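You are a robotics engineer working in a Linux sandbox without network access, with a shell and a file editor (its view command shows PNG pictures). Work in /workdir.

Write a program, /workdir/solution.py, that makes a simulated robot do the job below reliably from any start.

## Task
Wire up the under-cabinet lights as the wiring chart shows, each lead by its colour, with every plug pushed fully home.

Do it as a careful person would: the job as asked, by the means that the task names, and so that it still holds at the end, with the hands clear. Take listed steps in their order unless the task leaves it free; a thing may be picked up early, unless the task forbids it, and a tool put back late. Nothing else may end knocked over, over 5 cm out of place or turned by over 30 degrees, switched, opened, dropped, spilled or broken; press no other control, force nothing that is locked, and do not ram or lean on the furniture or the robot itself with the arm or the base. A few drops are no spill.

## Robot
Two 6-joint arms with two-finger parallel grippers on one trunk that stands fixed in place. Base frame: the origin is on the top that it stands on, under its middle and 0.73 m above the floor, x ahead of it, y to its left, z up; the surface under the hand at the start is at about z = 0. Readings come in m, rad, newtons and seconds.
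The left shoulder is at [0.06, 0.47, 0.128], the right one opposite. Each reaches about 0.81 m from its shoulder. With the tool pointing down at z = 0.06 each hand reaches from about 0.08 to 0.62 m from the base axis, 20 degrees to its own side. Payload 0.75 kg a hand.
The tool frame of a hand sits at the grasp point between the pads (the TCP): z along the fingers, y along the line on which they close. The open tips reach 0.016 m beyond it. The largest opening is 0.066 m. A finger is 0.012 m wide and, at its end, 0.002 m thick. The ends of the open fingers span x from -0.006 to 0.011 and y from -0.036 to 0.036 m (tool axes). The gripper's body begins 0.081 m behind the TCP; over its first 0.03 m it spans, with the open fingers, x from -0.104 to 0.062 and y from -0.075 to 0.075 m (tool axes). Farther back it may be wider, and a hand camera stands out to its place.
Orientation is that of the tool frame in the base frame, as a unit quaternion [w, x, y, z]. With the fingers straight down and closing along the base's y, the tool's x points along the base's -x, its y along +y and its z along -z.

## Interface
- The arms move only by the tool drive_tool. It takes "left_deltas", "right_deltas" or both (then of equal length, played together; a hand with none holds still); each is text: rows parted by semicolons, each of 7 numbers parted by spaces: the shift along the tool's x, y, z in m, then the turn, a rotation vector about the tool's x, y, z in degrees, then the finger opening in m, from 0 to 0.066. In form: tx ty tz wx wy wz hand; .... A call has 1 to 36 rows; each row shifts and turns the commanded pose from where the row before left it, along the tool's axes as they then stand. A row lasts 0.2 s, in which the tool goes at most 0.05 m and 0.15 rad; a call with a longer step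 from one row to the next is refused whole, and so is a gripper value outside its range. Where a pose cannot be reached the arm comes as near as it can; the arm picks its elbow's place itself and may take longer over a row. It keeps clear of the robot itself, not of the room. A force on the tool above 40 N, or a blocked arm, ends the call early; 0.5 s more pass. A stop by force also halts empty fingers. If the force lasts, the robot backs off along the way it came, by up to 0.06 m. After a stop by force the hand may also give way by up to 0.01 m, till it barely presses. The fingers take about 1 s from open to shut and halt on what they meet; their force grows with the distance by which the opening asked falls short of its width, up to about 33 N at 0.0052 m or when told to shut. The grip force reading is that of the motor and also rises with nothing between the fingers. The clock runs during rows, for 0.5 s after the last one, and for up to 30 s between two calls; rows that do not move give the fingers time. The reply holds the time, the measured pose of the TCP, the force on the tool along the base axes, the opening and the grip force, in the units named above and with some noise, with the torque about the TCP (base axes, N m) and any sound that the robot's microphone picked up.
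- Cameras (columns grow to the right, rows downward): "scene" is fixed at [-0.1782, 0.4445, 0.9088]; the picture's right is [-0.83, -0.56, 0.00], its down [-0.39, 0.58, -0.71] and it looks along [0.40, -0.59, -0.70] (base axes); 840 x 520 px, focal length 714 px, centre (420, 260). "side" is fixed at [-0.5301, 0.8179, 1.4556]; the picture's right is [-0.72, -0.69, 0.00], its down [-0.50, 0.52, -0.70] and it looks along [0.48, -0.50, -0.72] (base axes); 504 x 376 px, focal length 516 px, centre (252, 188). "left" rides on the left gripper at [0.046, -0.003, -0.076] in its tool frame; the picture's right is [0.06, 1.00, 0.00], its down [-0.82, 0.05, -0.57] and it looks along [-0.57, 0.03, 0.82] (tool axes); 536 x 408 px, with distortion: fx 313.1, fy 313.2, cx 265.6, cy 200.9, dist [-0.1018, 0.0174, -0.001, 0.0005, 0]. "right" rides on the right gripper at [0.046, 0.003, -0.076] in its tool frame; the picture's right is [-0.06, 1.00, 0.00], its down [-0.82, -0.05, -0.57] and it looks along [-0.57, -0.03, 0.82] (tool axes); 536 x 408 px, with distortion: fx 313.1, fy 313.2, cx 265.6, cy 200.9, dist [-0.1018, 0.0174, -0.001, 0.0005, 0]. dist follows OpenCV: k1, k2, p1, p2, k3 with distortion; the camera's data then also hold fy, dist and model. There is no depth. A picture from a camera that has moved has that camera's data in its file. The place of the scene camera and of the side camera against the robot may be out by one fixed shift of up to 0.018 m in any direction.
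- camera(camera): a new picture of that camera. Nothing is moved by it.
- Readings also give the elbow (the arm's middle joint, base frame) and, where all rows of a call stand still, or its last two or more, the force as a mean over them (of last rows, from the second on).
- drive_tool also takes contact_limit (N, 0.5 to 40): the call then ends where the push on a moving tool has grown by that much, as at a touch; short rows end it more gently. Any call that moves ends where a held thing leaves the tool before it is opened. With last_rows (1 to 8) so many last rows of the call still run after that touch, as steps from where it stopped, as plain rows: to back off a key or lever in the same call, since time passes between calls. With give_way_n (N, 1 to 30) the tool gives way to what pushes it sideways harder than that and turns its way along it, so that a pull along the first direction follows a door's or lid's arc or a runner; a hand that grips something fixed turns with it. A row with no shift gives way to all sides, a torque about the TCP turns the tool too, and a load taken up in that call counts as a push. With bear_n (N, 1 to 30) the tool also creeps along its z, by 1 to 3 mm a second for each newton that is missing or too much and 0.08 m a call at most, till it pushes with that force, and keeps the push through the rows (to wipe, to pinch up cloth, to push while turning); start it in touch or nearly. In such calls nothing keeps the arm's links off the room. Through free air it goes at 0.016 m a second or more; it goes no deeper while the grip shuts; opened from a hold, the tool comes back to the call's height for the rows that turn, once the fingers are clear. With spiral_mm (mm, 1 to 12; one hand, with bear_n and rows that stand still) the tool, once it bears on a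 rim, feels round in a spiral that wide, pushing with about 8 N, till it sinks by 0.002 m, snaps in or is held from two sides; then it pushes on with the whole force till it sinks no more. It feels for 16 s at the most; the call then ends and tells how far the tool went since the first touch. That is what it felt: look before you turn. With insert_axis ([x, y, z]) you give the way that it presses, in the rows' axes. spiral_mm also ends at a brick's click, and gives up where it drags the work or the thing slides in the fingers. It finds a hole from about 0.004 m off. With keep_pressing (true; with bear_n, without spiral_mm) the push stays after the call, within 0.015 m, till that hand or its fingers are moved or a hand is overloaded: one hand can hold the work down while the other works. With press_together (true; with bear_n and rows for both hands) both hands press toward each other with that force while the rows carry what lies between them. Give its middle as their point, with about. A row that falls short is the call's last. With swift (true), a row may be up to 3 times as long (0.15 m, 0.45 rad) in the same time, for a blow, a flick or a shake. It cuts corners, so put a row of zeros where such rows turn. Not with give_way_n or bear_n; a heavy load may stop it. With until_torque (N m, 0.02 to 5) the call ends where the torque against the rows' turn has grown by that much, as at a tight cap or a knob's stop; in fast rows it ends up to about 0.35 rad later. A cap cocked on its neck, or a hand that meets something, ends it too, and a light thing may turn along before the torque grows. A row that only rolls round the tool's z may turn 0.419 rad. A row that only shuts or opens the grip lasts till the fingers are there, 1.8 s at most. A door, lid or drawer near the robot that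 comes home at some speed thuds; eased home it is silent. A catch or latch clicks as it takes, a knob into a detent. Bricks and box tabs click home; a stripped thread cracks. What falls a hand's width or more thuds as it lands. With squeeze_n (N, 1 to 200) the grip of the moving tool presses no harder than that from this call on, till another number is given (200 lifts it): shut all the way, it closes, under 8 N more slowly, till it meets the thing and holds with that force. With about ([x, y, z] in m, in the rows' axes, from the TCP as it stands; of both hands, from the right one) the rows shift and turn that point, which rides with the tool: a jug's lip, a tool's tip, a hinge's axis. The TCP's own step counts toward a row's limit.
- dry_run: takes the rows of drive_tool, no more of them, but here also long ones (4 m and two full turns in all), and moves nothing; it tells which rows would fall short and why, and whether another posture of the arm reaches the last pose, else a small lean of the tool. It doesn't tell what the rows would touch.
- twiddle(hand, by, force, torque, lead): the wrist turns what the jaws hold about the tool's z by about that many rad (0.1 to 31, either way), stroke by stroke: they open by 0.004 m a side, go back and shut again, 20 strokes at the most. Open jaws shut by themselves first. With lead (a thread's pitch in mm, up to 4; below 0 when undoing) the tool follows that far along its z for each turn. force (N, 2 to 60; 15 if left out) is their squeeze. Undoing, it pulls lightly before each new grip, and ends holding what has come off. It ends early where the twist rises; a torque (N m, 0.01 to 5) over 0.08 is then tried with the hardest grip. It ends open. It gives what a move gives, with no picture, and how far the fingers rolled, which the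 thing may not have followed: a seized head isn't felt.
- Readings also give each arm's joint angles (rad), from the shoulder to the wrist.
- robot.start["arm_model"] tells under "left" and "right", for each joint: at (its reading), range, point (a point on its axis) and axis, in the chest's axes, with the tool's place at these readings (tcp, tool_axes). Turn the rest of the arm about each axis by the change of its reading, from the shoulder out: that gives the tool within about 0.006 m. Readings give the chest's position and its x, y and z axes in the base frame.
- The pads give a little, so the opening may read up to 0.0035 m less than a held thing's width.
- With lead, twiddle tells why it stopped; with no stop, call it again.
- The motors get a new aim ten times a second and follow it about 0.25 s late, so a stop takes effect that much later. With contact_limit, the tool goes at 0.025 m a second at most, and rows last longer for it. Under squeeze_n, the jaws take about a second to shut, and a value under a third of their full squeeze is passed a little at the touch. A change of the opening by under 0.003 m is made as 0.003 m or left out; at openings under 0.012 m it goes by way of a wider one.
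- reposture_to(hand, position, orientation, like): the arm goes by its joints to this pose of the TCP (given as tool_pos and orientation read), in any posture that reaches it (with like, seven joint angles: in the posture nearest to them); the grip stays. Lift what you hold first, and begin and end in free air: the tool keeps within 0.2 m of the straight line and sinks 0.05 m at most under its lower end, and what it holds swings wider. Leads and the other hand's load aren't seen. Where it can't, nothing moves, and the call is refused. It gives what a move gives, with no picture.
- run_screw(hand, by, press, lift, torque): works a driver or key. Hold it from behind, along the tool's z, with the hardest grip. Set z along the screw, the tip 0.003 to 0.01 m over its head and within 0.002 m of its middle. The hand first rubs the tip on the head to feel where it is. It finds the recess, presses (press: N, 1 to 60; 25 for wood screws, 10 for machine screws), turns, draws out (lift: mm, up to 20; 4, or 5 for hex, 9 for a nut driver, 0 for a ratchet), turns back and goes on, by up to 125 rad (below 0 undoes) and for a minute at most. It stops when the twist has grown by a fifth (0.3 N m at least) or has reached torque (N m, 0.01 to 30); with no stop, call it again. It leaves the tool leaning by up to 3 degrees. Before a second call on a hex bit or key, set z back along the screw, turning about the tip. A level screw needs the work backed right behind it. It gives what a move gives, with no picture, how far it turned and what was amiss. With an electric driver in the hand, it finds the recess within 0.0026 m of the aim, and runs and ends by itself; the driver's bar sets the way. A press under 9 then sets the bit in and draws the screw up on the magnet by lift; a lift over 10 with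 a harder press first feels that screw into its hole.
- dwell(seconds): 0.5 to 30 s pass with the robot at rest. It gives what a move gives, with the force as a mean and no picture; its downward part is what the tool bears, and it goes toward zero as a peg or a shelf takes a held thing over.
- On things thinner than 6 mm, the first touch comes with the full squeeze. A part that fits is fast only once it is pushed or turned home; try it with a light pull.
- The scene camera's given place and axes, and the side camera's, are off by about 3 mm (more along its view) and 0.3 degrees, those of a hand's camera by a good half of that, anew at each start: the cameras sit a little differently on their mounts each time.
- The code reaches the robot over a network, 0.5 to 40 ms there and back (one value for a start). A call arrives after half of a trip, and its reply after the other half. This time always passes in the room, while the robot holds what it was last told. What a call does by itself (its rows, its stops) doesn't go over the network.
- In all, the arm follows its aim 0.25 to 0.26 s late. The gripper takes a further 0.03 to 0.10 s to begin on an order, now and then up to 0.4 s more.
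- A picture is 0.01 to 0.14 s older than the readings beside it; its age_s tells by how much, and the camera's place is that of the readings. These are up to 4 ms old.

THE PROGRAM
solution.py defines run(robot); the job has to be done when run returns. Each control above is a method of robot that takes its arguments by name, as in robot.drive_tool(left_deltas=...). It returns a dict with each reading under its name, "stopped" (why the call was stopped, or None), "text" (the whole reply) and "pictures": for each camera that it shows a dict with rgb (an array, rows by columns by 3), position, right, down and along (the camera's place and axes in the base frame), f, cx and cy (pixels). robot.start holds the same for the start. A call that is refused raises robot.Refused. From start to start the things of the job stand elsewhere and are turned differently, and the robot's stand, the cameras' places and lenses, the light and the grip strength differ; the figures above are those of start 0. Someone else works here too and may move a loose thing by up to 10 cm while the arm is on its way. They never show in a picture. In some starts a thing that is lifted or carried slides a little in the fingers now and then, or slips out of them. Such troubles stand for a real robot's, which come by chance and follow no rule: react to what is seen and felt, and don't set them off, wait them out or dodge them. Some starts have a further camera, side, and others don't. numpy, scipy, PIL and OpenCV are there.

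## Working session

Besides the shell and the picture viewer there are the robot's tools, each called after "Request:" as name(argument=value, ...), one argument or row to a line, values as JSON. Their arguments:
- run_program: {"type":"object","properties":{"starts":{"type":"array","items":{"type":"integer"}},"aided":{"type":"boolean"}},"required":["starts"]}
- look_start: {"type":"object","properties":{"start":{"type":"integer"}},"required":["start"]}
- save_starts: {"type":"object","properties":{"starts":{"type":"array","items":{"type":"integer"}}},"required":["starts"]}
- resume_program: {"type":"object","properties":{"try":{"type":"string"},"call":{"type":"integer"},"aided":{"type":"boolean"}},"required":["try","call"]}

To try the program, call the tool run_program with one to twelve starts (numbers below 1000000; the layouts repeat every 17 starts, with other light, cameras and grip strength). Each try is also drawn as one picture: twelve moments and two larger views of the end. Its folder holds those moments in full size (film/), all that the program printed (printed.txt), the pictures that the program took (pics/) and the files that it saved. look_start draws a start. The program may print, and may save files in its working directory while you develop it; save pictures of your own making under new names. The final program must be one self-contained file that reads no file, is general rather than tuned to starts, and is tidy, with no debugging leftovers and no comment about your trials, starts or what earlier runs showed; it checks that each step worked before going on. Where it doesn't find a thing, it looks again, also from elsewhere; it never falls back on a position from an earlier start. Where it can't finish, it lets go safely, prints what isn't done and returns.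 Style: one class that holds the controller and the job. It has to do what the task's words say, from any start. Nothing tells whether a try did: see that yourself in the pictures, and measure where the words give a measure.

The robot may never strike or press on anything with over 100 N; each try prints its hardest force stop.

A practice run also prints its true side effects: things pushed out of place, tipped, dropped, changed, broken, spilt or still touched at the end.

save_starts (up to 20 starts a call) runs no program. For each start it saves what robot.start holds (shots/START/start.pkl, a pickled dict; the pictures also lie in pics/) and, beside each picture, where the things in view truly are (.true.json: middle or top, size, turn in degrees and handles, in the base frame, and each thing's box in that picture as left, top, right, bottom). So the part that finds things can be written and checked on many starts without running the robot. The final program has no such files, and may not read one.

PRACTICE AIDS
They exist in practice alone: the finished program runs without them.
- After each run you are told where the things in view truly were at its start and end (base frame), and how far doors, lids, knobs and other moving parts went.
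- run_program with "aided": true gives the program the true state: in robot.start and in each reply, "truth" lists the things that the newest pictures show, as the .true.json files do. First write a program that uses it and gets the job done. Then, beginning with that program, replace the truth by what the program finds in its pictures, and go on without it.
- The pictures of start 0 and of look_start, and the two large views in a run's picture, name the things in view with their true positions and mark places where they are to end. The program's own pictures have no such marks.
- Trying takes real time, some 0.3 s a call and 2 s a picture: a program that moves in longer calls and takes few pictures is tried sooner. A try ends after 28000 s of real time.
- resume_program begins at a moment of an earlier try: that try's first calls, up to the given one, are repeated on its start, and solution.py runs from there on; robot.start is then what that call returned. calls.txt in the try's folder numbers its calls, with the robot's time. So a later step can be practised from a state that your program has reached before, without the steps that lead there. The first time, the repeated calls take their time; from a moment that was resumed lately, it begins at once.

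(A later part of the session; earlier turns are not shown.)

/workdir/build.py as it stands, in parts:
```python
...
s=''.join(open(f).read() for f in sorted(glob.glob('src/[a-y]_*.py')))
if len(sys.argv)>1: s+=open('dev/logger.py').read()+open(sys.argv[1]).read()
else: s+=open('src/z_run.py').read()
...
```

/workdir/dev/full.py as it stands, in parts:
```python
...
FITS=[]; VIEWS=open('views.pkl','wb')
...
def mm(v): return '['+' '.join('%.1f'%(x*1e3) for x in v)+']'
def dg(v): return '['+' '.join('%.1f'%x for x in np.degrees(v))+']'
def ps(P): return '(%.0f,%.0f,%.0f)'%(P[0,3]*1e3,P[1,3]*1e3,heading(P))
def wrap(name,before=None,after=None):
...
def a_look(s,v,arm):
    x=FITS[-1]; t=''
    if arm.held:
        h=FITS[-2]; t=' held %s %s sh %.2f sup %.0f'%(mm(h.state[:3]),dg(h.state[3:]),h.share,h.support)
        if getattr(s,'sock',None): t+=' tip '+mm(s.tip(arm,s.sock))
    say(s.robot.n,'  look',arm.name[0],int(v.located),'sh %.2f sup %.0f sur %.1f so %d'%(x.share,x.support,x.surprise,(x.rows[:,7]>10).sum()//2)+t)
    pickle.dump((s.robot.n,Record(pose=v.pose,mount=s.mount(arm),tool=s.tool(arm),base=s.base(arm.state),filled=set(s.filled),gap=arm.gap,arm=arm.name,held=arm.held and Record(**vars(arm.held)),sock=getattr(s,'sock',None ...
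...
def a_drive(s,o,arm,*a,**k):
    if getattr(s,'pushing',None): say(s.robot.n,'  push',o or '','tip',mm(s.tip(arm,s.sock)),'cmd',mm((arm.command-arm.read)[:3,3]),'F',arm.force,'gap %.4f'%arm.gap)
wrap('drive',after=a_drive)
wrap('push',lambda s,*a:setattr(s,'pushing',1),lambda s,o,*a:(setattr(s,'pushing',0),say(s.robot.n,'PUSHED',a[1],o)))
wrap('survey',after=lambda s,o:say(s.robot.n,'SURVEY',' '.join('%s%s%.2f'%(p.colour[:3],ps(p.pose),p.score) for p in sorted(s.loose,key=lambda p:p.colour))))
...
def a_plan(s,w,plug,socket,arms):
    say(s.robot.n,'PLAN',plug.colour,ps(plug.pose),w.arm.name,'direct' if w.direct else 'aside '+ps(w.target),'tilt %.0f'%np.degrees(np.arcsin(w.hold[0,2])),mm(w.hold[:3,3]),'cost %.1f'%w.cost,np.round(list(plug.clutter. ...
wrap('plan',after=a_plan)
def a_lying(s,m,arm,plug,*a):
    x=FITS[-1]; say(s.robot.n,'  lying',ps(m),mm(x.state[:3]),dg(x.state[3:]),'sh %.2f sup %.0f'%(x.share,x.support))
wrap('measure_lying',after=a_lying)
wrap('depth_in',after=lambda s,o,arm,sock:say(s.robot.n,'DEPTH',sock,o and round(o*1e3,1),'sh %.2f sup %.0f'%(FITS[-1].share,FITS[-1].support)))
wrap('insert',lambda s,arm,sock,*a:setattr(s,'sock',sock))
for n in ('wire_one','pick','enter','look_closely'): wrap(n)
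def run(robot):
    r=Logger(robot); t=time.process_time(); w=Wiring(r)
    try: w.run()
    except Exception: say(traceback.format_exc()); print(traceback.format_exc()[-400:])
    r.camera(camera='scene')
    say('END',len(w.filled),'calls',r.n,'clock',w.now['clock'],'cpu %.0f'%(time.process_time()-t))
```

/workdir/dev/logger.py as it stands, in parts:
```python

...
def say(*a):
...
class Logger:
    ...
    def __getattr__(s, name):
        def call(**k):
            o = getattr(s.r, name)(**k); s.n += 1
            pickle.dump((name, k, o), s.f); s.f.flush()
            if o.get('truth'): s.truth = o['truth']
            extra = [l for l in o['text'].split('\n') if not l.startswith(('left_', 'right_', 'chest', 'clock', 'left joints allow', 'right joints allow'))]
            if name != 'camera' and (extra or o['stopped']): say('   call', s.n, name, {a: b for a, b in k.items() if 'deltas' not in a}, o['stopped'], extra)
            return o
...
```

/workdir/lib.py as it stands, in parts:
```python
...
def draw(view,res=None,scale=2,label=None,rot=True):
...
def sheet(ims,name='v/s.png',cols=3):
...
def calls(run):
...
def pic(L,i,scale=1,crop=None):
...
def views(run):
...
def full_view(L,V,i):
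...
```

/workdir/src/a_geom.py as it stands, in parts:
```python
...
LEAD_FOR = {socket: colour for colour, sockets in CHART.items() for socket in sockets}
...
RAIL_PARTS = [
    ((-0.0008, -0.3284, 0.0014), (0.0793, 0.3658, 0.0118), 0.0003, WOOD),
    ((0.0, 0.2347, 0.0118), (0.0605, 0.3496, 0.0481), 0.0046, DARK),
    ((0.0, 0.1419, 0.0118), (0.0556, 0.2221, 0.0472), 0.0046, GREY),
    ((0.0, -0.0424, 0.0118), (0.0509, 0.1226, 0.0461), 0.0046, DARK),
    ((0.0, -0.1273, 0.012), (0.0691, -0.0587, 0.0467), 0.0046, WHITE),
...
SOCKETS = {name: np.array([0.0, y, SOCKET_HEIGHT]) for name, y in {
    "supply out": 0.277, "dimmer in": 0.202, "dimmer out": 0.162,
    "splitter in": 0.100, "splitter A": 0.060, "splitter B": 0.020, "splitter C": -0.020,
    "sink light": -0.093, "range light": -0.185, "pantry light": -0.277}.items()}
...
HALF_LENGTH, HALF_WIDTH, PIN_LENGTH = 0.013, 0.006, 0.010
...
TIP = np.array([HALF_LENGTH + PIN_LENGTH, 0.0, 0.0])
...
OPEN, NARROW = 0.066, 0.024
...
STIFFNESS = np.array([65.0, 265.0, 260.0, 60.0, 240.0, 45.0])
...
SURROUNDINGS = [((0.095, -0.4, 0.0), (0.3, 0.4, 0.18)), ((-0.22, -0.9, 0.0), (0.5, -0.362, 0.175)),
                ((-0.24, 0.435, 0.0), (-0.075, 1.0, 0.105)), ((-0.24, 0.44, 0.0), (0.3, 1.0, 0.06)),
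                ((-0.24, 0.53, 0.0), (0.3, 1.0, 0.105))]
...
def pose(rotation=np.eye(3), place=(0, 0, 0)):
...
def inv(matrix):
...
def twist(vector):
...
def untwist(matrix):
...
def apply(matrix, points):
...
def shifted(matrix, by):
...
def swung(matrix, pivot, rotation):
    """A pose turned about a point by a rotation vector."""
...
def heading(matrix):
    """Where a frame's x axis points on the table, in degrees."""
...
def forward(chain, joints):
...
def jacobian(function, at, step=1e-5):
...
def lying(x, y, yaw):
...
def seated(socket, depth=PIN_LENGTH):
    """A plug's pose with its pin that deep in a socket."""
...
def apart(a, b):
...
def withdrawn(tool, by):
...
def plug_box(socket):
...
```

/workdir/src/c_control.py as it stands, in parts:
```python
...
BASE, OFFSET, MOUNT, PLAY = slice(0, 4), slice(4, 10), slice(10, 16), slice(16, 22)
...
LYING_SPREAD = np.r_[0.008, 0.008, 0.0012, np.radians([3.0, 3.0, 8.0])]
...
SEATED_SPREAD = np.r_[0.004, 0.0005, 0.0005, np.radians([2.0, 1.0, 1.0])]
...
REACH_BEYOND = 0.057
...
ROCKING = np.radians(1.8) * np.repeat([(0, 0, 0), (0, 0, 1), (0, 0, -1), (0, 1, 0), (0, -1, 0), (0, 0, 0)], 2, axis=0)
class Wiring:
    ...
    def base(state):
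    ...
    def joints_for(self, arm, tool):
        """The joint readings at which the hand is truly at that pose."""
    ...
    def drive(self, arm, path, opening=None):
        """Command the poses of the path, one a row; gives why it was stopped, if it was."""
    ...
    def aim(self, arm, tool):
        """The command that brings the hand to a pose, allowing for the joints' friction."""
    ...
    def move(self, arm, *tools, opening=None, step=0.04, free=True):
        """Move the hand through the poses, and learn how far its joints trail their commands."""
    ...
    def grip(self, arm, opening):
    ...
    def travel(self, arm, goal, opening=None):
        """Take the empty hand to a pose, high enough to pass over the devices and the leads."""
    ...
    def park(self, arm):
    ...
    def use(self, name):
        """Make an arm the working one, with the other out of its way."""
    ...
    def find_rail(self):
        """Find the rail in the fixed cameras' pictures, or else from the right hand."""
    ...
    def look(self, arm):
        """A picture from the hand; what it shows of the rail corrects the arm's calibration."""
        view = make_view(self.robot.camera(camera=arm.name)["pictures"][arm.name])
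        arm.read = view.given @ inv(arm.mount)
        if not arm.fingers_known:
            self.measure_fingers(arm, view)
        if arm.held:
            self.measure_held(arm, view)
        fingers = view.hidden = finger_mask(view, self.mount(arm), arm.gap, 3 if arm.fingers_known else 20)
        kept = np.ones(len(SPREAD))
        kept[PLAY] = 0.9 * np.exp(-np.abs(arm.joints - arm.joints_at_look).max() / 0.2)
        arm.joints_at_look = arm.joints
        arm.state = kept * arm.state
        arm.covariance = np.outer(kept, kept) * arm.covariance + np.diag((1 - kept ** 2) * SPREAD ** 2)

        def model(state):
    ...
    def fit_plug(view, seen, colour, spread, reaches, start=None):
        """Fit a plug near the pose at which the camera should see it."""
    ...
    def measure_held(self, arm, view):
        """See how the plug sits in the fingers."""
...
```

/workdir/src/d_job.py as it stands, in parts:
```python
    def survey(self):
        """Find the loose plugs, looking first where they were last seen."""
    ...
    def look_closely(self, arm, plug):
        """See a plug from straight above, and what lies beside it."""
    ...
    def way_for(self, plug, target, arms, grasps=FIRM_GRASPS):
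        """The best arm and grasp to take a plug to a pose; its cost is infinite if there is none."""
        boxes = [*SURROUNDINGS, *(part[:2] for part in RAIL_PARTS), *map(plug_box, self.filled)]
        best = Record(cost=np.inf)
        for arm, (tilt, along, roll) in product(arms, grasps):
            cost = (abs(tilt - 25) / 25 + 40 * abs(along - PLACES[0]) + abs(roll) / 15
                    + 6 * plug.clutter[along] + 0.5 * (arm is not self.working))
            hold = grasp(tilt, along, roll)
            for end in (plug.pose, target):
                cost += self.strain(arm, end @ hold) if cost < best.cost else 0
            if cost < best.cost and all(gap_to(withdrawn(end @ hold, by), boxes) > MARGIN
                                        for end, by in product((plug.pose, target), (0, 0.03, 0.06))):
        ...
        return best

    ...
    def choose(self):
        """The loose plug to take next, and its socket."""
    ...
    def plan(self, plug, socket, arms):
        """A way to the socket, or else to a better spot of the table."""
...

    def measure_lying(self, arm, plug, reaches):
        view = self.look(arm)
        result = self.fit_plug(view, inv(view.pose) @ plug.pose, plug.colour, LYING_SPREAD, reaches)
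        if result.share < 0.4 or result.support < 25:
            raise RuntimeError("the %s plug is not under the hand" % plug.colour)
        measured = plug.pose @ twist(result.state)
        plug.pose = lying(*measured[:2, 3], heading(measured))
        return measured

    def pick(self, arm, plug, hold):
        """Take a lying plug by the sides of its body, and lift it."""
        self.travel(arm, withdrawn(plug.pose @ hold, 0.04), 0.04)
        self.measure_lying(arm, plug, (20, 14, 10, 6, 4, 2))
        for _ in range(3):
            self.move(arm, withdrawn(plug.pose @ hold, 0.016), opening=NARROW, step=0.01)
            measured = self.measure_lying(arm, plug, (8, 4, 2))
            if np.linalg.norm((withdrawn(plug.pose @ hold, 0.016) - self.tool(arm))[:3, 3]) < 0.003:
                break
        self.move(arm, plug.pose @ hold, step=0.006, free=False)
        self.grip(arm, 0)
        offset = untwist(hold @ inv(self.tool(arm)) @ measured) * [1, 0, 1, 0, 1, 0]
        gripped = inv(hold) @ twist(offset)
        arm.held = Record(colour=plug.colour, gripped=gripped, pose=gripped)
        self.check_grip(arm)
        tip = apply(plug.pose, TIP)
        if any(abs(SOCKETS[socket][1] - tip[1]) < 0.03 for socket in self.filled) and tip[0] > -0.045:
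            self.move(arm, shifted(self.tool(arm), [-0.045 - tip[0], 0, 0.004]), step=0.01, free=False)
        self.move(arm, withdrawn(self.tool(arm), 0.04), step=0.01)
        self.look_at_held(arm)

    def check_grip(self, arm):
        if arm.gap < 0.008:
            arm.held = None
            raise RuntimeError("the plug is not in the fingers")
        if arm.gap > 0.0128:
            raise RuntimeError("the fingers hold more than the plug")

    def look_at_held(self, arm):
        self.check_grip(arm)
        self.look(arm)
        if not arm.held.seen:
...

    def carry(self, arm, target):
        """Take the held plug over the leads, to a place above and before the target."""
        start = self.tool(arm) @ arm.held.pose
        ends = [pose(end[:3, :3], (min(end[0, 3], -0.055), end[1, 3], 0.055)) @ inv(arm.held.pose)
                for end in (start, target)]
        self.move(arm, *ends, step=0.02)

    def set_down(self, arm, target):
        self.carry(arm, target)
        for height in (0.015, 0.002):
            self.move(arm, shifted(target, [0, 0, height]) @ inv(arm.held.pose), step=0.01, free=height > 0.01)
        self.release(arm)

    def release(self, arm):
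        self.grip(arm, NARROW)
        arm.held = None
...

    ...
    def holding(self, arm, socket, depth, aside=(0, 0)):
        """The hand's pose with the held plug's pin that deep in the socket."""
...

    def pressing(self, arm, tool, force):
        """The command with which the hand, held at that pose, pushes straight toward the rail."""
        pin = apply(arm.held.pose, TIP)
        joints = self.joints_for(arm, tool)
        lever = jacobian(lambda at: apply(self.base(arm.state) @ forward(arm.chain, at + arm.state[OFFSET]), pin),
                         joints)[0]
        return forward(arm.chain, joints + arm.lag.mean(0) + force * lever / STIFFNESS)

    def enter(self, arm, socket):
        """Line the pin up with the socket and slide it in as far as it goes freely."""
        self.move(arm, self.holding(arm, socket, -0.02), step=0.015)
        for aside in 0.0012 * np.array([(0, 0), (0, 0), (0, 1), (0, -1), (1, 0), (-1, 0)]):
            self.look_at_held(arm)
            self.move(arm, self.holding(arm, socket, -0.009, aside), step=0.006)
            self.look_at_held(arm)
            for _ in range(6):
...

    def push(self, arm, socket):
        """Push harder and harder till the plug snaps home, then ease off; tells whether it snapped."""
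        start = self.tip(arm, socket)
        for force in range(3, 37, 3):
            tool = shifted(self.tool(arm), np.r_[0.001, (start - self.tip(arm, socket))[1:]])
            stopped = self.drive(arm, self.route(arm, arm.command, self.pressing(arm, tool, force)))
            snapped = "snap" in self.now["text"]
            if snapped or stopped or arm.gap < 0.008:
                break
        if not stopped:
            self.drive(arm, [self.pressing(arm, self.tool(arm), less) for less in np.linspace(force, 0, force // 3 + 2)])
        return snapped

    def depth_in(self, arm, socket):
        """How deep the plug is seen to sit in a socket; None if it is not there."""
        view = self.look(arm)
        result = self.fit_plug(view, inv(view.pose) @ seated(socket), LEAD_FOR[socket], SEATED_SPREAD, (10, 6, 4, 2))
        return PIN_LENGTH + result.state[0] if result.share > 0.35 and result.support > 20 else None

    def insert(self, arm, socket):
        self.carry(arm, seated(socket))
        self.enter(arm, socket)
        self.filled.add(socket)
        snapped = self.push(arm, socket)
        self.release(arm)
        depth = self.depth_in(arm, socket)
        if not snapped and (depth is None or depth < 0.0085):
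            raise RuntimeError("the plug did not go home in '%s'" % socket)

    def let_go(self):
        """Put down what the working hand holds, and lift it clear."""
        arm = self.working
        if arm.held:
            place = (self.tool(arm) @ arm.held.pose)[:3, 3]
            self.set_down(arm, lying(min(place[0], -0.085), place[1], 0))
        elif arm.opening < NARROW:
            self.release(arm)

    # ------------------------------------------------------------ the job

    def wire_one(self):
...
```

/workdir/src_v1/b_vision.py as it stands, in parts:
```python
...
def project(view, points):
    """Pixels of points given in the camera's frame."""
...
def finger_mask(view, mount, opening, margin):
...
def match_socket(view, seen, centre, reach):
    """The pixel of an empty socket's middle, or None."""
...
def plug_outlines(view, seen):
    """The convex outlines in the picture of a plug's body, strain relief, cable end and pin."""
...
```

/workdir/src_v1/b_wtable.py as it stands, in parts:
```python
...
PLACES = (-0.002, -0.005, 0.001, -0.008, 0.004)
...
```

```bash
cd /workdir && python3 - <<'E'
p='src/d_job.py'; s=open(p).read()
a=s.index('    def measure_lying('); b=s.index('    def check_grip(')
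s=s[:a]+'''    def measure_lying(self, arm, plug, reaches):
        """Correct a lying plug's pose from a new picture; gives the pose as seen, or None."""
        view = self.look(arm)
        result = self.fit_plug(view, inv(view.pose) @ plug.pose, plug.colour, LYING_SPREAD, reaches)
        if result.share < 0.4 or result.support < 25:
            return None
        measured = plug.pose @ twist(result.state)
        plug.pose = lying(*measured[:2, 3], heading(measured))
        return measured

    def close_on(self, arm, colour, measured, hold, firm=True):
        """Shut the fingers on a plug that was seen at that pose."""
        self.grip(arm, 0)
        gripped = inv(hold) @ twist(untwist(hold @ inv(self.tool(arm)) @ measured) * [1, 0, 1, 0, 1, 0])
        arm.held = Record(colour=colour, gripped=gripped, pose=gripped, firm=firm)
        if firm:
            self.check_grip(arm)

    def pick(self, arm, plug, way):
        """Take a lying plug from the sides, and lift it."""
        self.travel(arm, withdrawn(plug.pose @ way.hold, 0.04), 0.04)
        measured = self.measure_lying(arm, plug, (20, 14, 10, 6, 4, 2))
        for _ in range(3):
            if measured is None and way.firm:
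                break
            self.move(arm, withdrawn(plug.pose @ way.hold, 0.016), opening=NARROW, step=0.01)
            measured = self.measure_lying(arm, plug, (8, 4, 2))
            if np.linalg.norm((withdrawn(plug.pose @ way.hold, 0.016) - self.tool(arm))[:3, 3]) < 0.003:
                break
        if measured is None and way.firm:
            raise RuntimeError("the %s plug is not under the hand" % plug.colour)
        self.move(arm, plug.pose @ way.hold, step=0.006, free=False)
        self.close_on(arm, plug.colour, measured if way.firm else plug.pose, way.hold, way.firm)
        tip = apply(plug.pose, TIP)
        if any(abs(SOCKETS[socket][1] - tip[1]) < 0.03 for socket in self.filled) and tip[0] > -0.045:
            self.move(arm, shifted(self.tool(arm), [-0.045 - tip[0], 0, 0.004]), step=0.01, free=False)
        self.move(arm, withdrawn(self.tool(arm), 0.04 if way.firm else 0.01), step=0.01)
        if way.firm:
            self.look_at_held(arm)

'''+s[b:]
a=s.index('    def carry('); b=s.index('    def release(')
s=s[:a]+'''    def carry(self, arm, target):
        """Take the held plug over the leads, to a place above and before the target."""
        start, height = self.tool(arm) @ arm.held.pose, 0.055 if arm.held.firm else 0.025
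        ends = [pose(end[:3, :3], (min(end[0, 3], -0.055), end[1, 3], height)) @ inv(arm.held.pose)
                for end in (start, target)]
        self.move(arm, *ends, step=0.02)

    def set_down(self, arm, target):
        self.carry(arm, target)
        for height in (0.015, 0.002):
            self.move(arm, shifted(target, [0, 0, height]) @ inv(arm.held.pose), step=0.01, free=height > 0.01)
        self.release(arm)

'''+s[b:]
a=s.index('    def pressing('); b=s.index('    def enter(')
s=s[:a]+'''    def pressing(self, arm, tool, force):
        """The command with which the hand, at that pose, slides on and pushes straight toward the rail."""
        pin = apply(arm.held.pose, TIP)
        joints = self.joints_for(arm, tool)
        lag = np.where(self.joints_for(arm, shifted(tool, (0.002, 0, 0))) > joints, arm.lag[1], arm.lag[0])
        lever = jacobian(lambda at: apply(self.base(arm.state) @ forward(arm.chain, at + arm.state[OFFSET]), pin),
                         joints)[0]
        strain = force * lever / STIFFNESS
        while True:
            command = forward(arm.chain, joints + lag + strain)
            if np.linalg.norm((command - arm.read)[:3, 3]) < REACH_BEYOND:
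                return command
            strain[np.abs(strain).argmax()] *= 0.97

'''+s[b:]
a=s.index('    def push('); 
s=s[:a]+'''    def push(self, arm, socket):
        """Push harder and harder, rocking the plug, till it snaps home; then ease off."""
        self.pushes[socket] += 1
        trim = np.zeros(3)
        for force in range(4, 34, 3):
            tool = self.holding(arm, socket, min(self.tip(arm, socket)[0] + 0.001, PIN_LENGTH))
            stopped = self.drive(arm, [self.pressing(arm, swung(tool, SOCKETS[socket], trim + rock), force)
                                       for rock in ROCKING])
            if "snap" in self.now["text"]:
                self.home.add(socket)
            if socket in self.home or stopped or arm.gap < 0.008:
                break
            self.look(arm)
            trim = np.clip(trim - 0.6 * untwist(self.tool(arm) @ arm.held.pose)[3:], -0.06, 0.06)
        if not stopped:
            self.drive(arm, [self.pressing(arm, self.tool(arm), less) for less in np.linspace(force, 0, 8)[1:]]
                       + [self.aim(arm, self.tool(arm))])

    def check_socket(self, arm, socket, view):
        """Note what a picture shows of a socket; gives the pose of the plug in it, if one is seen."""
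        seen = inv(view.pose)
        result = self.fit_plug(view, seen @ seated(socket), LEAD_FOR[socket], SEATED_SPREAD, (10, 6, 4, 2))
        if result.share > 0.75 and result.support > 40:
            if result.state[0] > -0.0007:
                self.home.add(socket)
            elif result.state[0] < -0.0015:
                self.home.discard(socket)
            return seated(socket) @ twist(result.state)
        if match_socket(view, seen, SOCKETS[socket], 4) is not None:
            self.filled.discard(socket)
            self.home.discard(socket)
        return None

    def finish(self, arm, socket):
        """Push the held plug home, let it go and see how it sits."""
        self.filled.add(socket)
        self.push(arm, socket)
        self.release(arm)
        self.check_socket(arm, socket, self.look(arm))

    def press_home(self, socket):
        """Take a new grip on a plug that is part of the way in, and push it again."""
        plug = Record(pose=seated(socket, 0.006), clutter=dict.fromkeys(PLACES, 0))
        way = self.way_for(plug, seated(socket), self.arms.values())
        arm = self.use(way.arm.name)
        self.travel(arm, withdrawn(plug.pose @ way.hold, 0.045), NARROW)
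        for by in (0.016, 0.016, 0):
            measured = self.check_socket(arm, socket, self.look(arm))
            if socket in self.home or socket not in self.filled:
                return
            plug.pose = plug.pose if measured is None else measured
            self.move(arm, withdrawn(plug.pose @ way.hold, by), step=0.008)
        self.close_on(arm, LEAD_FOR[socket], plug.pose, way.hold)
        self.look(arm)
        self.finish(arm, socket)

    def let_go(self):
        """Put down what the working hand holds, and lift it clear."""
        arm = self.working
        if arm.held and not any(np.abs(self.tip(arm, socket) - [0.008, 0, 0]).max() < 0.005 for socket in self.filled):
            plug = self.tool(arm) @ arm.held.pose
            if plug[0, 3] > -0.045:
                self.move(arm, shifted(self.tool(arm), [-0.05 - plug[0, 3], 0, 0]), step=0.006, free=False)
            self.set_down(arm, lying(min(plug[0, 3], -0.085), plug[1, 3], heading(plug)))
        elif arm.opening < NARROW:
            self.release(arm)

    # ------------------------------------------------------------ the job

    def wire_one(self):
        """Take one loose plug to its socket, or a step nearer to it."""
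        self.survey()
        plug, socket = self.choose()
        place = plug.pose
        try:
            arm = self.use(self.plan(plug, socket, self.arms.values()).arm.name)
            self.look_closely(arm, plug)
            way = self.plan(plug, socket, [arm])
            self.pick(arm, plug, way)
            if not way.direct:
                self.set_down(arm, way.target)
                plug.pose = way.target
                return
            self.carry(arm, seated(socket))
            self.enter(arm, socket)
        except RuntimeError:
            self.failures.append(place)
            raise
        self.loose = [other for other in self.loose if other is not plug]
        self.finish(arm, socket)

    def inspect(self):
        """Look at every plug in the rail once more."""
        for socket in SOCKETS:
            if socket in self.filled:
                plug = Record(pose=seated(socket), clutter=dict.fromkeys(PLACES, 0))
                way = self.way_for(plug, plug.pose, [self.working])
                way = way if way.cost < np.inf else self.way_for(plug, plug.pose, self.arms.values())
                arm = self.use(way.arm.name)
                self.travel(arm, withdrawn(plug.pose @ way.hold, 0.06), OPEN)
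                self.check_socket(arm, socket, self.look(arm))

    def next_step(self):
        """Do the next thing that is needed; tells whether the job is done."""
        self.let_go()
        short = min(self.filled - self.home, key=lambda socket: (self.pushes[socket], socket), default=None)
        if short and (self.pushes[short] < 3 or len(self.filled) == len(SOCKETS)):
            self.press_home(short)
        elif len(self.filled) < len(SOCKETS):
            self.wire_one()
        else:
            self.inspect()
            return len(self.home) == len(SOCKETS)
        return False

    def run(self):
        self.find_rail()
        for _ in range(32):
            try:
                if self.next_step():
                    break
            except RuntimeError as trouble:
                print("Trying again:", trouble)
        self.park(self.working)
'''
s=s.replace("boxes = [*SURROUNDINGS, *(part[:2] for part in RAIL_PARTS), *map(plug_box, self.filled)]",
"boxes = [*SURROUNDINGS, *(part[:2] for part in RAIL_PARTS),\n                 *(plug_box(socket) for socket in self.filled if apart(seated(socket), target) > 0.001)]")
open(p,'w').write(s)
p='src/c_control.py'; s=open(p).read()
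s=s.replace("        if arm.held:\n            self.measure_held(arm, view)","        if arm.held and arm.held.firm:\n            self.measure_held(arm, view)")
open(p,'w').write(s)

p='dev/full.py'; s=open(p).read()
s=s.replace("    if arm.held:\n        h=FITS[-2]","    if arm.held and arm.held.firm:\n        h=FITS[-2]")
s=s.replace("if getattr(s,'sock',None): t+=' tip '+mm(s.tip(arm,s.sock))","if getattr(s,'sock',None): t+=' tip '+mm(s.tip(arm,s.sock))+' ang '+dg(untwist(s.tool(arm)@arm.held.pose)[3:])")
s=s.replace("'cmd',mm((arm.command-arm.read)[:3,3]),'F'","'ang',dg(untwist(s.tool(arm)@arm.held.pose)[3:]),'cmd',mm((arm.command-arm.read)[:3,3]),'F'")
s=s.replace("say(s.robot.n,'PUSHED',a[1],o)","say(s.robot.n,'PUSHED',a[1],a[1] in s.home)")
s=s.replace("'direct' if w.direct else 'aside '+ps(w.target)","'direct' if w.direct else ('aside ' if w.firm else 'rough ')+ps(w.target)")
s=s.replace("say(s.robot.n,'  lying',ps(m)","say(s.robot.n,'  lying',m is not None and ps(m)")
a=s.index("wrap('depth_in'"); b=s.index("for n in (")
s=s[:a]+'''wrap('check_socket',after=lambda s,o,arm,sock,v:say(s.robot.n,'DEPTH',sock,round(10+FITS[-1].state[0]*1e3,1),'sh %.2f sup %.0f'%(FITS[-1].share,FITS[-1].support),'home' if sock in s.home else 'SHORT' if sock in s.filled else 'EMPTY'))
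wrap('enter',lambda s,arm,sock,*a:setattr(s,'sock',sock))
wrap('press_home',lambda s,sock:(setattr(s,'sock',sock),say(s.robot.n,'PRESS',sock)))
def dump(s):
    pickle.dump({k:v for k,v in vars(s).items() if k not in('robot','now')},open('state_%d.pkl'%s.robot.n,'wb'))
wrap('next_step',dump)
'''+s[b:]
s=s.replace("('wire_one','pick','enter','look_closely')","('wire_one','pick','look_closely')")
s=s.replace("say('END',len(w.filled)","say('END',len(w.home),len(w.filled)")
s=s.replace("if name != 'camera'","if name != 'camera'")
open(p,'w').write(s)
p='dev/logger.py'; s=open(p).read()
s=s.replace("'right joints allow'","'right joints allow', 'stops so far'")
open(p,'w').write(s)
E
python3 build.py dev/full.py
```

```text
(no output)
```

Request:
run_program(
  starts=[0],
  aided=true,
)

```text
start 0: the program ran to its end; ended at 802 s after 590 calls; force stops 0; side effects: uc black lead a is still touched; picture: runs/007_start0/film.png
truly, at the start (base frame, m): black lead middle [0.325, -0.023, 0.003]; black plug middle [0.41, -0.026, 0.006], turned -127.0 degrees; black plug middle [0.379, -0.068, 0.006], turned -127.0 degrees; white lead middle [0.236, 0.062, 0.003]; white plug middle [0.317, 0.058, 0.006], turned -112.0 degrees; white plug middle [0.298, 0.01, 0.006], turned -112.0 degrees; red lead middle [0.261, -0.553, 0.002]; red plug middle [0.355, -0.49, 0.006], turned -69.0 degrees; red plug middle [0.373, -0.538, 0.006], turned -69.0 degrees; blue lead middle [0.3, -0.232, 0.002]; blue plug middle [0.4, -0.191, 0.006], turned -74.0 degrees; blue plug middle [0.414, -0.241, 0.006], turned -74.0 degrees; yellow lead middle [0.209, -0.288, 0.002]; yellow plug middle [0.321, -0.278, 0.006], turned -98.0 degrees; yellow plug middle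 [0.314, -0.33, 0.006], turned -98.0 degrees; hot water header middle [0.409, 0.527, 0.026], turned -90.0 degrees
truly, at the end (base frame, m): black lead middle [0.371, -0.011, 0.015]; black plug middle [0.44, 0.045, 0.026], turned -90.0 degrees; black plug middle [0.441, -0.03, 0.026], turned -89.0 degrees; white lead middle [0.365, -0.104, 0.019]; white plug middle [0.441, -0.071, 0.026], turned -87.0 degrees; white plug middle [0.441, -0.133, 0.026], turned -88.0 degrees; red lead middle [0.351, -0.295, 0.016]; red plug middle [0.441, -0.173, 0.026], turned -88.0 degrees; red plug middle [0.441, -0.417, 0.026], turned -90.0 degrees; blue lead middle [0.334, -0.26, 0.011]; blue plug middle [0.44, -0.212, 0.026], turned -89.0 degrees; blue plug middle [0.441, -0.325, 0.026], turned -90.0 degrees; yellow lead middle [0.363, -0.374, 0.017]; yellow plug middle [0.441, -0.253, 0.026], turned -88.0 degrees; yellow plug middle [0.441, -0.508, 0.026], turned -93.0 degrees; pressure gauge middle [0.455, 0.222, 0.024], turned -90.0 degrees
Trying again: the plug is not in the fingers
 ~~~~~~~~~~~~~~~~~~~~~^^^^^^^^^^^^^^^^^^^^^^^^^^^^^^^^^^^^^^^^^^
  File "solution.py", line 1332, in call
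    o = getattr(s.r, name)(**k); s.n += 1
           ~~~~~~~~~~~~^^
Refused: row 8 steps farther than a row can; nothing moved
```

```bash
cd /workdir && cat > lg.sh <<'E'
#!/bin/bash
# lg.sh RUN PATTERN : compact log view
grep -E "$2" runs/$1*/log.txt | sed -e 's/stopped in row.*measured one/STOP/' -e 's/ gap 0.010.//' -e 's/drive_tool {} None//' | tr -s ' ' | cut -c1-${3:-130}
E
chmod +x lg.sh; ./lg.sh 007 "  push |PUSHED|DEPTH|TROUBLE|PRESS|call|Error|line"
```

```text
40 push tip [6.9 0.2 -0.6] ang [-0.0 -0.3 0.2] cmd [6.1 -4.8 3.3] F [-8.6 -3.1 2.5]
 call 42 ['heard: snap']
42 push tip [10.4 0.3 -0.6] ang [-0.1 0.0 0.2] cmd [9.8 -8.8 4.8] F [-9.4 -1.2 1.9]
43 push tip [10.5 0.3 -0.4] ang [0.2 0.4 -0.1] cmd [9.6 -9.0 4.5] F [-6.4 0.1 -3.2]
43 PUSHED splitter B True
46 DEPTH splitter B 9.4 sh 1.00 sup 132 home
81 push tip [6.4 0.1 -0.7] ang [-0.1 -0.5 0.3] cmd [3.9 -3.0 4.0] F [-2.7 -1.1 -8. ]
 call 83 ['heard: snap']
83 push tip [10.8 -0.0 -0.7] ang [0.3 -0.6 0.2] cmd [4.8 -4.6 6.0] F [-1.6 0.1 -8.5]
84 push tip [10.8 -0.0 -0.7] ang [0.0 -0.4 0.3] cmd [4.8 -4.7 5.9] F [-1.7 0.9 -9.8]
84 PUSHED sink light True
87 DEPTH sink light 9.5 sh 1.00 sup 134 home
137 push tip [7.9 -0.1 -1.6] ang [-0.1 -0.5 0.0] cmd [13.3 -8.9 6.7] F [-6.3 -3.1 1.5]
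 call 139 ['heard: snap']
139 push tip [12.1 0.2 -1.4] ang [0.3 0.0 0.3] cmd [21.8 -17.0 7.7] F [-9.2 -4.5 -3.7]
140 push tip [12.2 0.2 -1.4] ang [0.2 0.1 0.1] cmd [21.7 -17.1 7.7] F [-7.7 -1.6 -1.8]
140 PUSHED dimmer in True
143 DEPTH dimmer in 16.3 sh 0.60 sup 38 home
193 push tip [5.1 -0.1 -0.2] ang [0.3 -0.4 -0.3] cmd [9.6 -5.3 2.2] F [-11.1 -6.9 4.3]
195 push tip [5.8 0.3 -0.4] ang [-0.1 0.3 0.0] cmd [17.5 -11.4 3.7] F [-15.3 -8.6 1.9]
197 push tip [6.9 0.3 -0.8] ang [-0.2 0.2 0.2] cmd [23.5 -17.0 5.7] F [-17.4 -6.6 2. ]
 call 199 ['heard: snap']
199 push tip [10.3 0.1 0.0] ang [0.1 -0.1 -0.1] cmd [27.4 -22.7 6.8] F [-17.6 -5.1 -0.6]
200 push tip [10.3 0.1 -0.1] ang [0.1 0.2 -0.1] cmd [27.4 -22.8 6.7] F [-19.4 -5.8 2.3]
200 PUSHED splitter in True
203 DEPTH splitter in 8.9 sh 0.81 sup 108 home
253 push tip [6.2 -0.1 -0.5] ang [0.1 -0.4 0.4] cmd [11.5 -8.5 3.0] F [-6.8 -1.9 1.5]
 call 255 ['heard: snap']
255 push tip [10.8 0.3 -0.1] ang [-0.2 -0.4 0.2] cmd [18.7 -15.9 4.5] F [-6.6 -0.4 0.8]
256 push tip [10.9 0.3 -0.0] ang [-0.2 -0.1 0.2] cmd [18.6 -15.9 4.2] F [-5.8 2. -1.1]
256 PUSHED dimmer out True
259 DEPTH dimmer out 9.6 sh 1.00 sup 134 home
309 push tip [5.1 -0.2 -0.9] ang [-0.0 -0.3 -0.6] cmd [6.6 0.6 7.0] F [-2.2 -1. -9.7]
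311 push tip [6.6 0.6 -0.9] ang [-0.0 0.2 -0.1] cmd [9.4 0.3 8.9] F [-5.4 -0.1 -9.9]
313 push tip [9.0 0.4 -1.0] ang [0.3 -0.2 -0.2] cmd [10.8 1.1 11.2] F [-7.3 -0.4 -8.9]
 call 315 ['heard: snap']
315 push tip [10.8 0.1 -1.1] ang [-0.2 -0.1 -0.1] cmd [13.9 1.8 13.4] F [-14.5 -0.2 -6.4]
316 push tip [10.8 0.1 -1.1] ang [-0.0 0.1 -0.2] cmd [13.9 1.6 13.3] F [-14. -0.4 -5.8]
316 PUSHED pantry light True
319 DEPTH pantry light 10.0 sh 1.00 sup 134 home
369 push tip [5.7 0.6 -0.1] ang [0.2 -0.2 0.2] cmd [7.4 -4.4 4.3] F [-5.5 -0.9 -5. ]
371 push tip [8.7 1.0 0.2] ang [0.0 0.0 0.2] cmd [10.3 -8.3 5.7] F [-7. -1.1 -6.1]
 call 373 ['heard: snap']
373 push tip [10.1 0.8 -0.1] ang [-0.2 -0.0 0.2] cmd [15.8 -11.7 7.7] F [-11.1 -0.2 -5.4]
374 push tip [10.2 0.8 -0.2] ang [-0.2 0.2 0.3] cmd [15.7 -11.7 7.6] F [-10.4 -0.5 -3.2]
374 PUSHED splitter C True
377 DEPTH splitter C 9.9 sh 1.00 sup 136 home
409 push tip [6.5 -0.1 -1.1] ang [0.2 -0.3 0.4] cmd [10.5 -4.3 3.9] F [-7.3 -4.1 -3.2]
411 push tip [8.0 0.0 -1.0] ang [0.0 0.2 -0.1] cmd [16.8 -9.7 5.2] F [-12.8 -4.3 -1. ]
 call 413 ['heard: snap']
413 push tip [11.7 0.2 -0.9] ang [0.2 -0.3 0.5] cmd [20.1 -14.7 6.9] F [-10.5 -1.6 -6.6]
414 push tip [11.8 0.2 -0.9] ang [0.0 -0.1 0.5] cmd [20.0 -14.8 6.8] F [-11.9 -1.4 -5.2]
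414 PUSHED splitter A True
417 DEPTH splitter A 10.0 sh 1.00 sup 136 home
459 TROUBLE in enter the plug is not in the fingers
493 push tip [6.1 0.1 -0.7] ang [0.1 -0.1 0.2] cmd [8.4 -2.1 5.5] F [-3.7 -0.2 -6. ]
495 push tip [9.1 0.2 -0.8] ang [-0.2 -0.2 0.1] cmd [10.1 -2.8 7.7] F [-3.9 -0.1 -8.9]
 call 497 ['heard: snap']
497 push tip [10.8 0.4 -1.2] ang [0.0 0.3 -0.2] cmd [13.7 -3.9 9.9] F [-11.1 -0.1 -5.7]
498 push tip [10.9 0.5 -1.1] ang [-0.1 0.5 -0.1] cmd [13.6 -4.0 9.8] F [-11.3 -0.2 -1.7]
498 PUSHED range light True
501 DEPTH range light 10.2 sh 1.00 sup 134 home
574 push tip [5.2 0.8 -1.6] ang [0.4 0.2 0.2] cmd [16.3 -10.6 4.5] F [ -8.5 -11. -2.8]
576 push tip [7.3 -0.1 -1.7] ang [-0.0 0.0 0.1] cmd [30.0 -19.6 6.1] F [-13.8 -12.1 -1. ]
578 push tip [8.5 0.4 -2.8] ang [-0.3 -0.4 0.1] cmd [43.6 -30.2 8.8] F [-13.6 -7.2 -0.9]
580 push tip [8.8 0.6 -2.4] ang [-0.3 -0.3 0.0] cmd [44.9 -30.4 10.0] F [-14.5 -7.1 0. ]
582 push tip [9.5 0.2 -2.8] ang [-0.5 -0.3 -0.0] cmd [45.1 -29.4 12.0] F [-17. -14.7 -4.5]
584 push tip [10.3 -0.1 -2.6] ang [-0.4 -0.8 0.1] cmd [44.6 -28.0 13.8] F [-14.6 -6.2 -0.7]
586 push tip [10.9 0.3 -2.9] ang [-0.3 -0.1 0.3] cmd [45.2 -28.6 15.4] F [-19.1 -14.8 -6.9]
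 call 588 ['heard: snap']
588 push tip [11.7 0.3 -2.3] ang [-0.3 -0.5 0.1] cmd [45.2 -28.2 16.6] F [-17.8 -16.7 -7.6]
Traceback (most recent call last):
 File "solution.py", line 1392, in run
 File "solution.py", line 1314, in run
 File "solution.py", line 1353, in g
 File "solution.py", line 1304, in next_step
 File "solution.py", line 1353, in g
 File "solution.py", line 1284, in wire_one
 File "solution.py", line 1231, in finish
 File "solution.py", line 1353, in g
 File "solution.py", line 1210, in push
 File "solution.py", line 1353, in g
 File "solution.py", line 777, in drive
 File "solution.py", line 1332, in call
END 10 10 calls 589 clock 802.2 cpu 154
```

```bash
cd /workdir && awk '$1>=440 && $1<=466' runs/007_start0/log.txt | tr -s ' ' | cut -c1-190; cat > t24.py <<'E'
from lib import *
# t24 RUN "[(i,socket)]": seated-plug fits
L=calls(sys.argv[1]); V=views(sys.argv[1]); ims=[]
for i,sock in eval(sys.argv[2]):
    v=full_view(L,V,i); v.hidden=finger_mask(v,V[i].mount,V[i].gap,3); seen=inv(v.pose)@seated(sock)
    r=Wiring.fit_plug(v,seen,LEAD_FOR[sock],SEATED_SPREAD,(10,6,4,2))
    print(i,sock,r.state[:3]*1e3,np.degrees(r.state[3:]),r.share,r.support)
    c=project(v,seen[:3,3]); im=draw(v,r,3,rot=False)
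    for o in plug_outlines(v,seen): cv2.polylines(im,[((o+.5)*3).astype(np.int32)],True,(255,0,255),1)
    x,y=np.clip((c*3).astype(int)-[200,220],0,[536*3-400,408*3-440]); im=im[y:y+440,x:x+400][::-1,::-1]
    im=(255*(im/255.)**.6).astype(np.uint8); cv2.putText(im,str(i),(5,20),0,.6,(0,255,255),2); ims.append(im)
sheet(ims)
E
python3 t24.py 007 "[(143,'dimmer in'),(203,'splitter in'),(46,'splitter B')]"
```

```text
440 move r to [-250.0 113.3 180.0] err [-0.3 1.6 -2.8] F [5.9 8.3 1.9] gap 0.0659
441 look r 1 sh 0.75 sup 127 sur 0.3 so 1
442 move r to [-250.0 -43.3 180.0] err [-1.7 1.4 1.8] F [4.2 4. 0.9] gap 0.0659
443 look r 1 sh 0.78 sup 131 sur 0.6 so 1
444 move r to [-250.0 -200.0 180.0] err [-0.4 -0.8 0.9] F [4.3 2.1 1.2] gap 0.0659
445 look r 1 sh 0.85 sup 135 sur 0.3 so 1
446 move r to [-194.7 338.1 163.1] err [-5.5 2.6 -0.9] F [ -5.7 -13.7 -4.6] gap 0.0659
447 look r 1 sh 0.84 sup 91 sur 0.4 so 1
447 SURVEY bla(-18,217,-27)0.64 red(-100,-236,-75)0.82
447 CHOOSE red (-100,-236,-75) range light
447 PLAN red (-100,-236,-75) right direct tilt 20 [-8.8 0.0 12.9] cost 1.2 [0.3 0.2 0.38 0.13 0.43 0.06 0.06 0.43 0.12]
448 move r to [-100.0 -236.0 110.0] err [-5.0 -0.4 -0.6] F [-4.1 0.7 -1. ] gap 0.0659
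449 look r 1 sh 0.83 sup 98 sur 0.4 so 1
449 PLAN red (-101,-236,-75) right direct tilt 20 [-8.8 0.0 12.9] cost 2.1 [0.45 0.36 0.53 0.28 0.56 0.13 0.01 0.27 0.18]
450 move r to [-106.8 -214.3 56.5] err [5.0 4.1 4.1] F [0.9 1.2 3.8] gap 0.0399
451 look r 0 sh 0.87 sup 11 sur 0.5 so 0
451 lying (-100,-236,-74) [0.1 1.2 0.0] [1.4 1.2 0.8] sh 0.95 sup 125
452 move r to [-103.7 -222.1 34.0] err [-0.1 -0.0 -0.6] F [ 1.6 -0.4 2.8] gap 0.0239
453 look r 0 sh 0.67 sup 1 sur 0.5 so 0
453 lying (-100,-234,-75) [-1.2 0.6 1.6] [-0.7 4.1 -0.5] sh 0.97 sup 124
454 move r to [-101.9 -226.0 18.9] err [-0.3 1.3 0.2] F [-0.2 1.5 8.2] gap 0.0237
456 move r to [-105.7 -211.7 56.8] err [2.5 -4.9 -3.2] F [ 6.5 -5.1 -7.6] gap 0.0111
457 look r 0 sh 0.80 sup 8 sur 0.6 so 0 held [4.9 -0.8 0.9] [0.1 -0.4 -2.0] sh 0.70 sup 83
458 move r to [-70.6 -184.7 65.0] err [-1.6 -13.0 -2.2] F [ 7.8 -6.7 -4.3] gap 0.0023
459 move r to [-58.6 -184.7 36.0] err [0.0 -7.2 -0.7] F [-3. -9.3 2.8] gap 0.0021
459 TROUBLE in enter the plug is not in the fingers
461 move r to [-77.6 -183.7 76.1] err [-1.5 7.5 0.7] F [ 2.9 0.3 -5.6] gap 0.0241
462 move r to [-190.0 -270.0 180.0] err [-1.3 -1.9 0.1] F [-0.7 -0.3 -4.6] gap 0.0659
463 look r 1 sh 0.82 sup 107 sur 0.7 so 1
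464 move r to [-190.0 180.0 180.0] err [-2.1 0.2 -3.8] F [-5.6 -9.2 -3.8] gap 0.0659
465 look r 1 sh 0.88 sup 129 sur 0.4 so 1
466 move r to [-200.5 300.6 177.3] err [-1.3 -0.7 -4.7] F [-1.9 -4. 0.6] gap 0.0659
143 dimmer in [ 6.2994 -1.3307  0.0642] [ 0.1679 -0.0953  1.5549] 0.6 37.800561161717205
203 splitter in [-1.1248 -1.0444  0.8656] [ 2.0042 -0.2565  1.5255] 0.8059701492537313 108.0
46 splitter B [-0.6469 -0.997   0.2614] [0.7827 0.528  2.6127] 1.0 132.0
```

View /workdir/v/s.png

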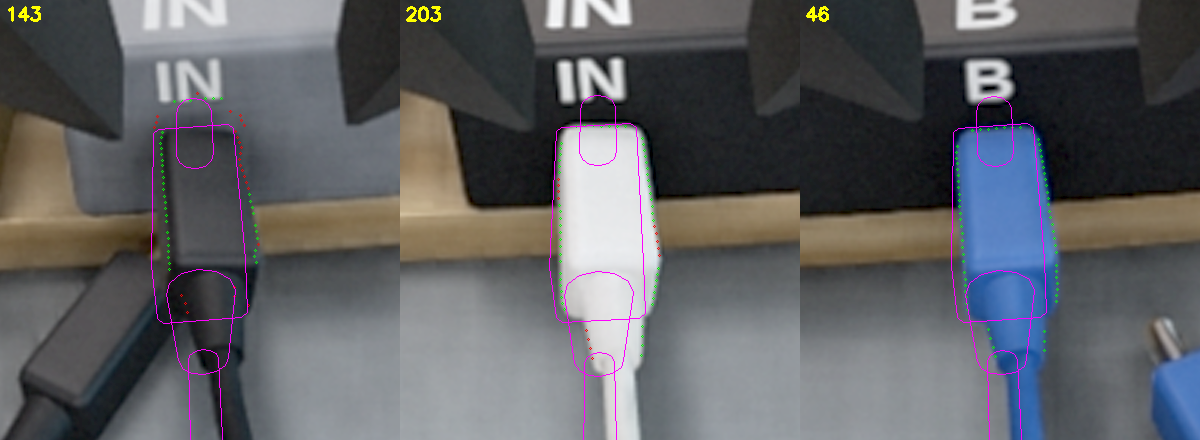

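```bash
cd /workdir && cp v/s.png v/s0.png && python3 - <<'E'
from lib import *
L=calls('007'); sheet([pic(L,i,.8) for i in (449,451,453,457,463)],'v/s2.png')
E
```

```text
(no output)
```

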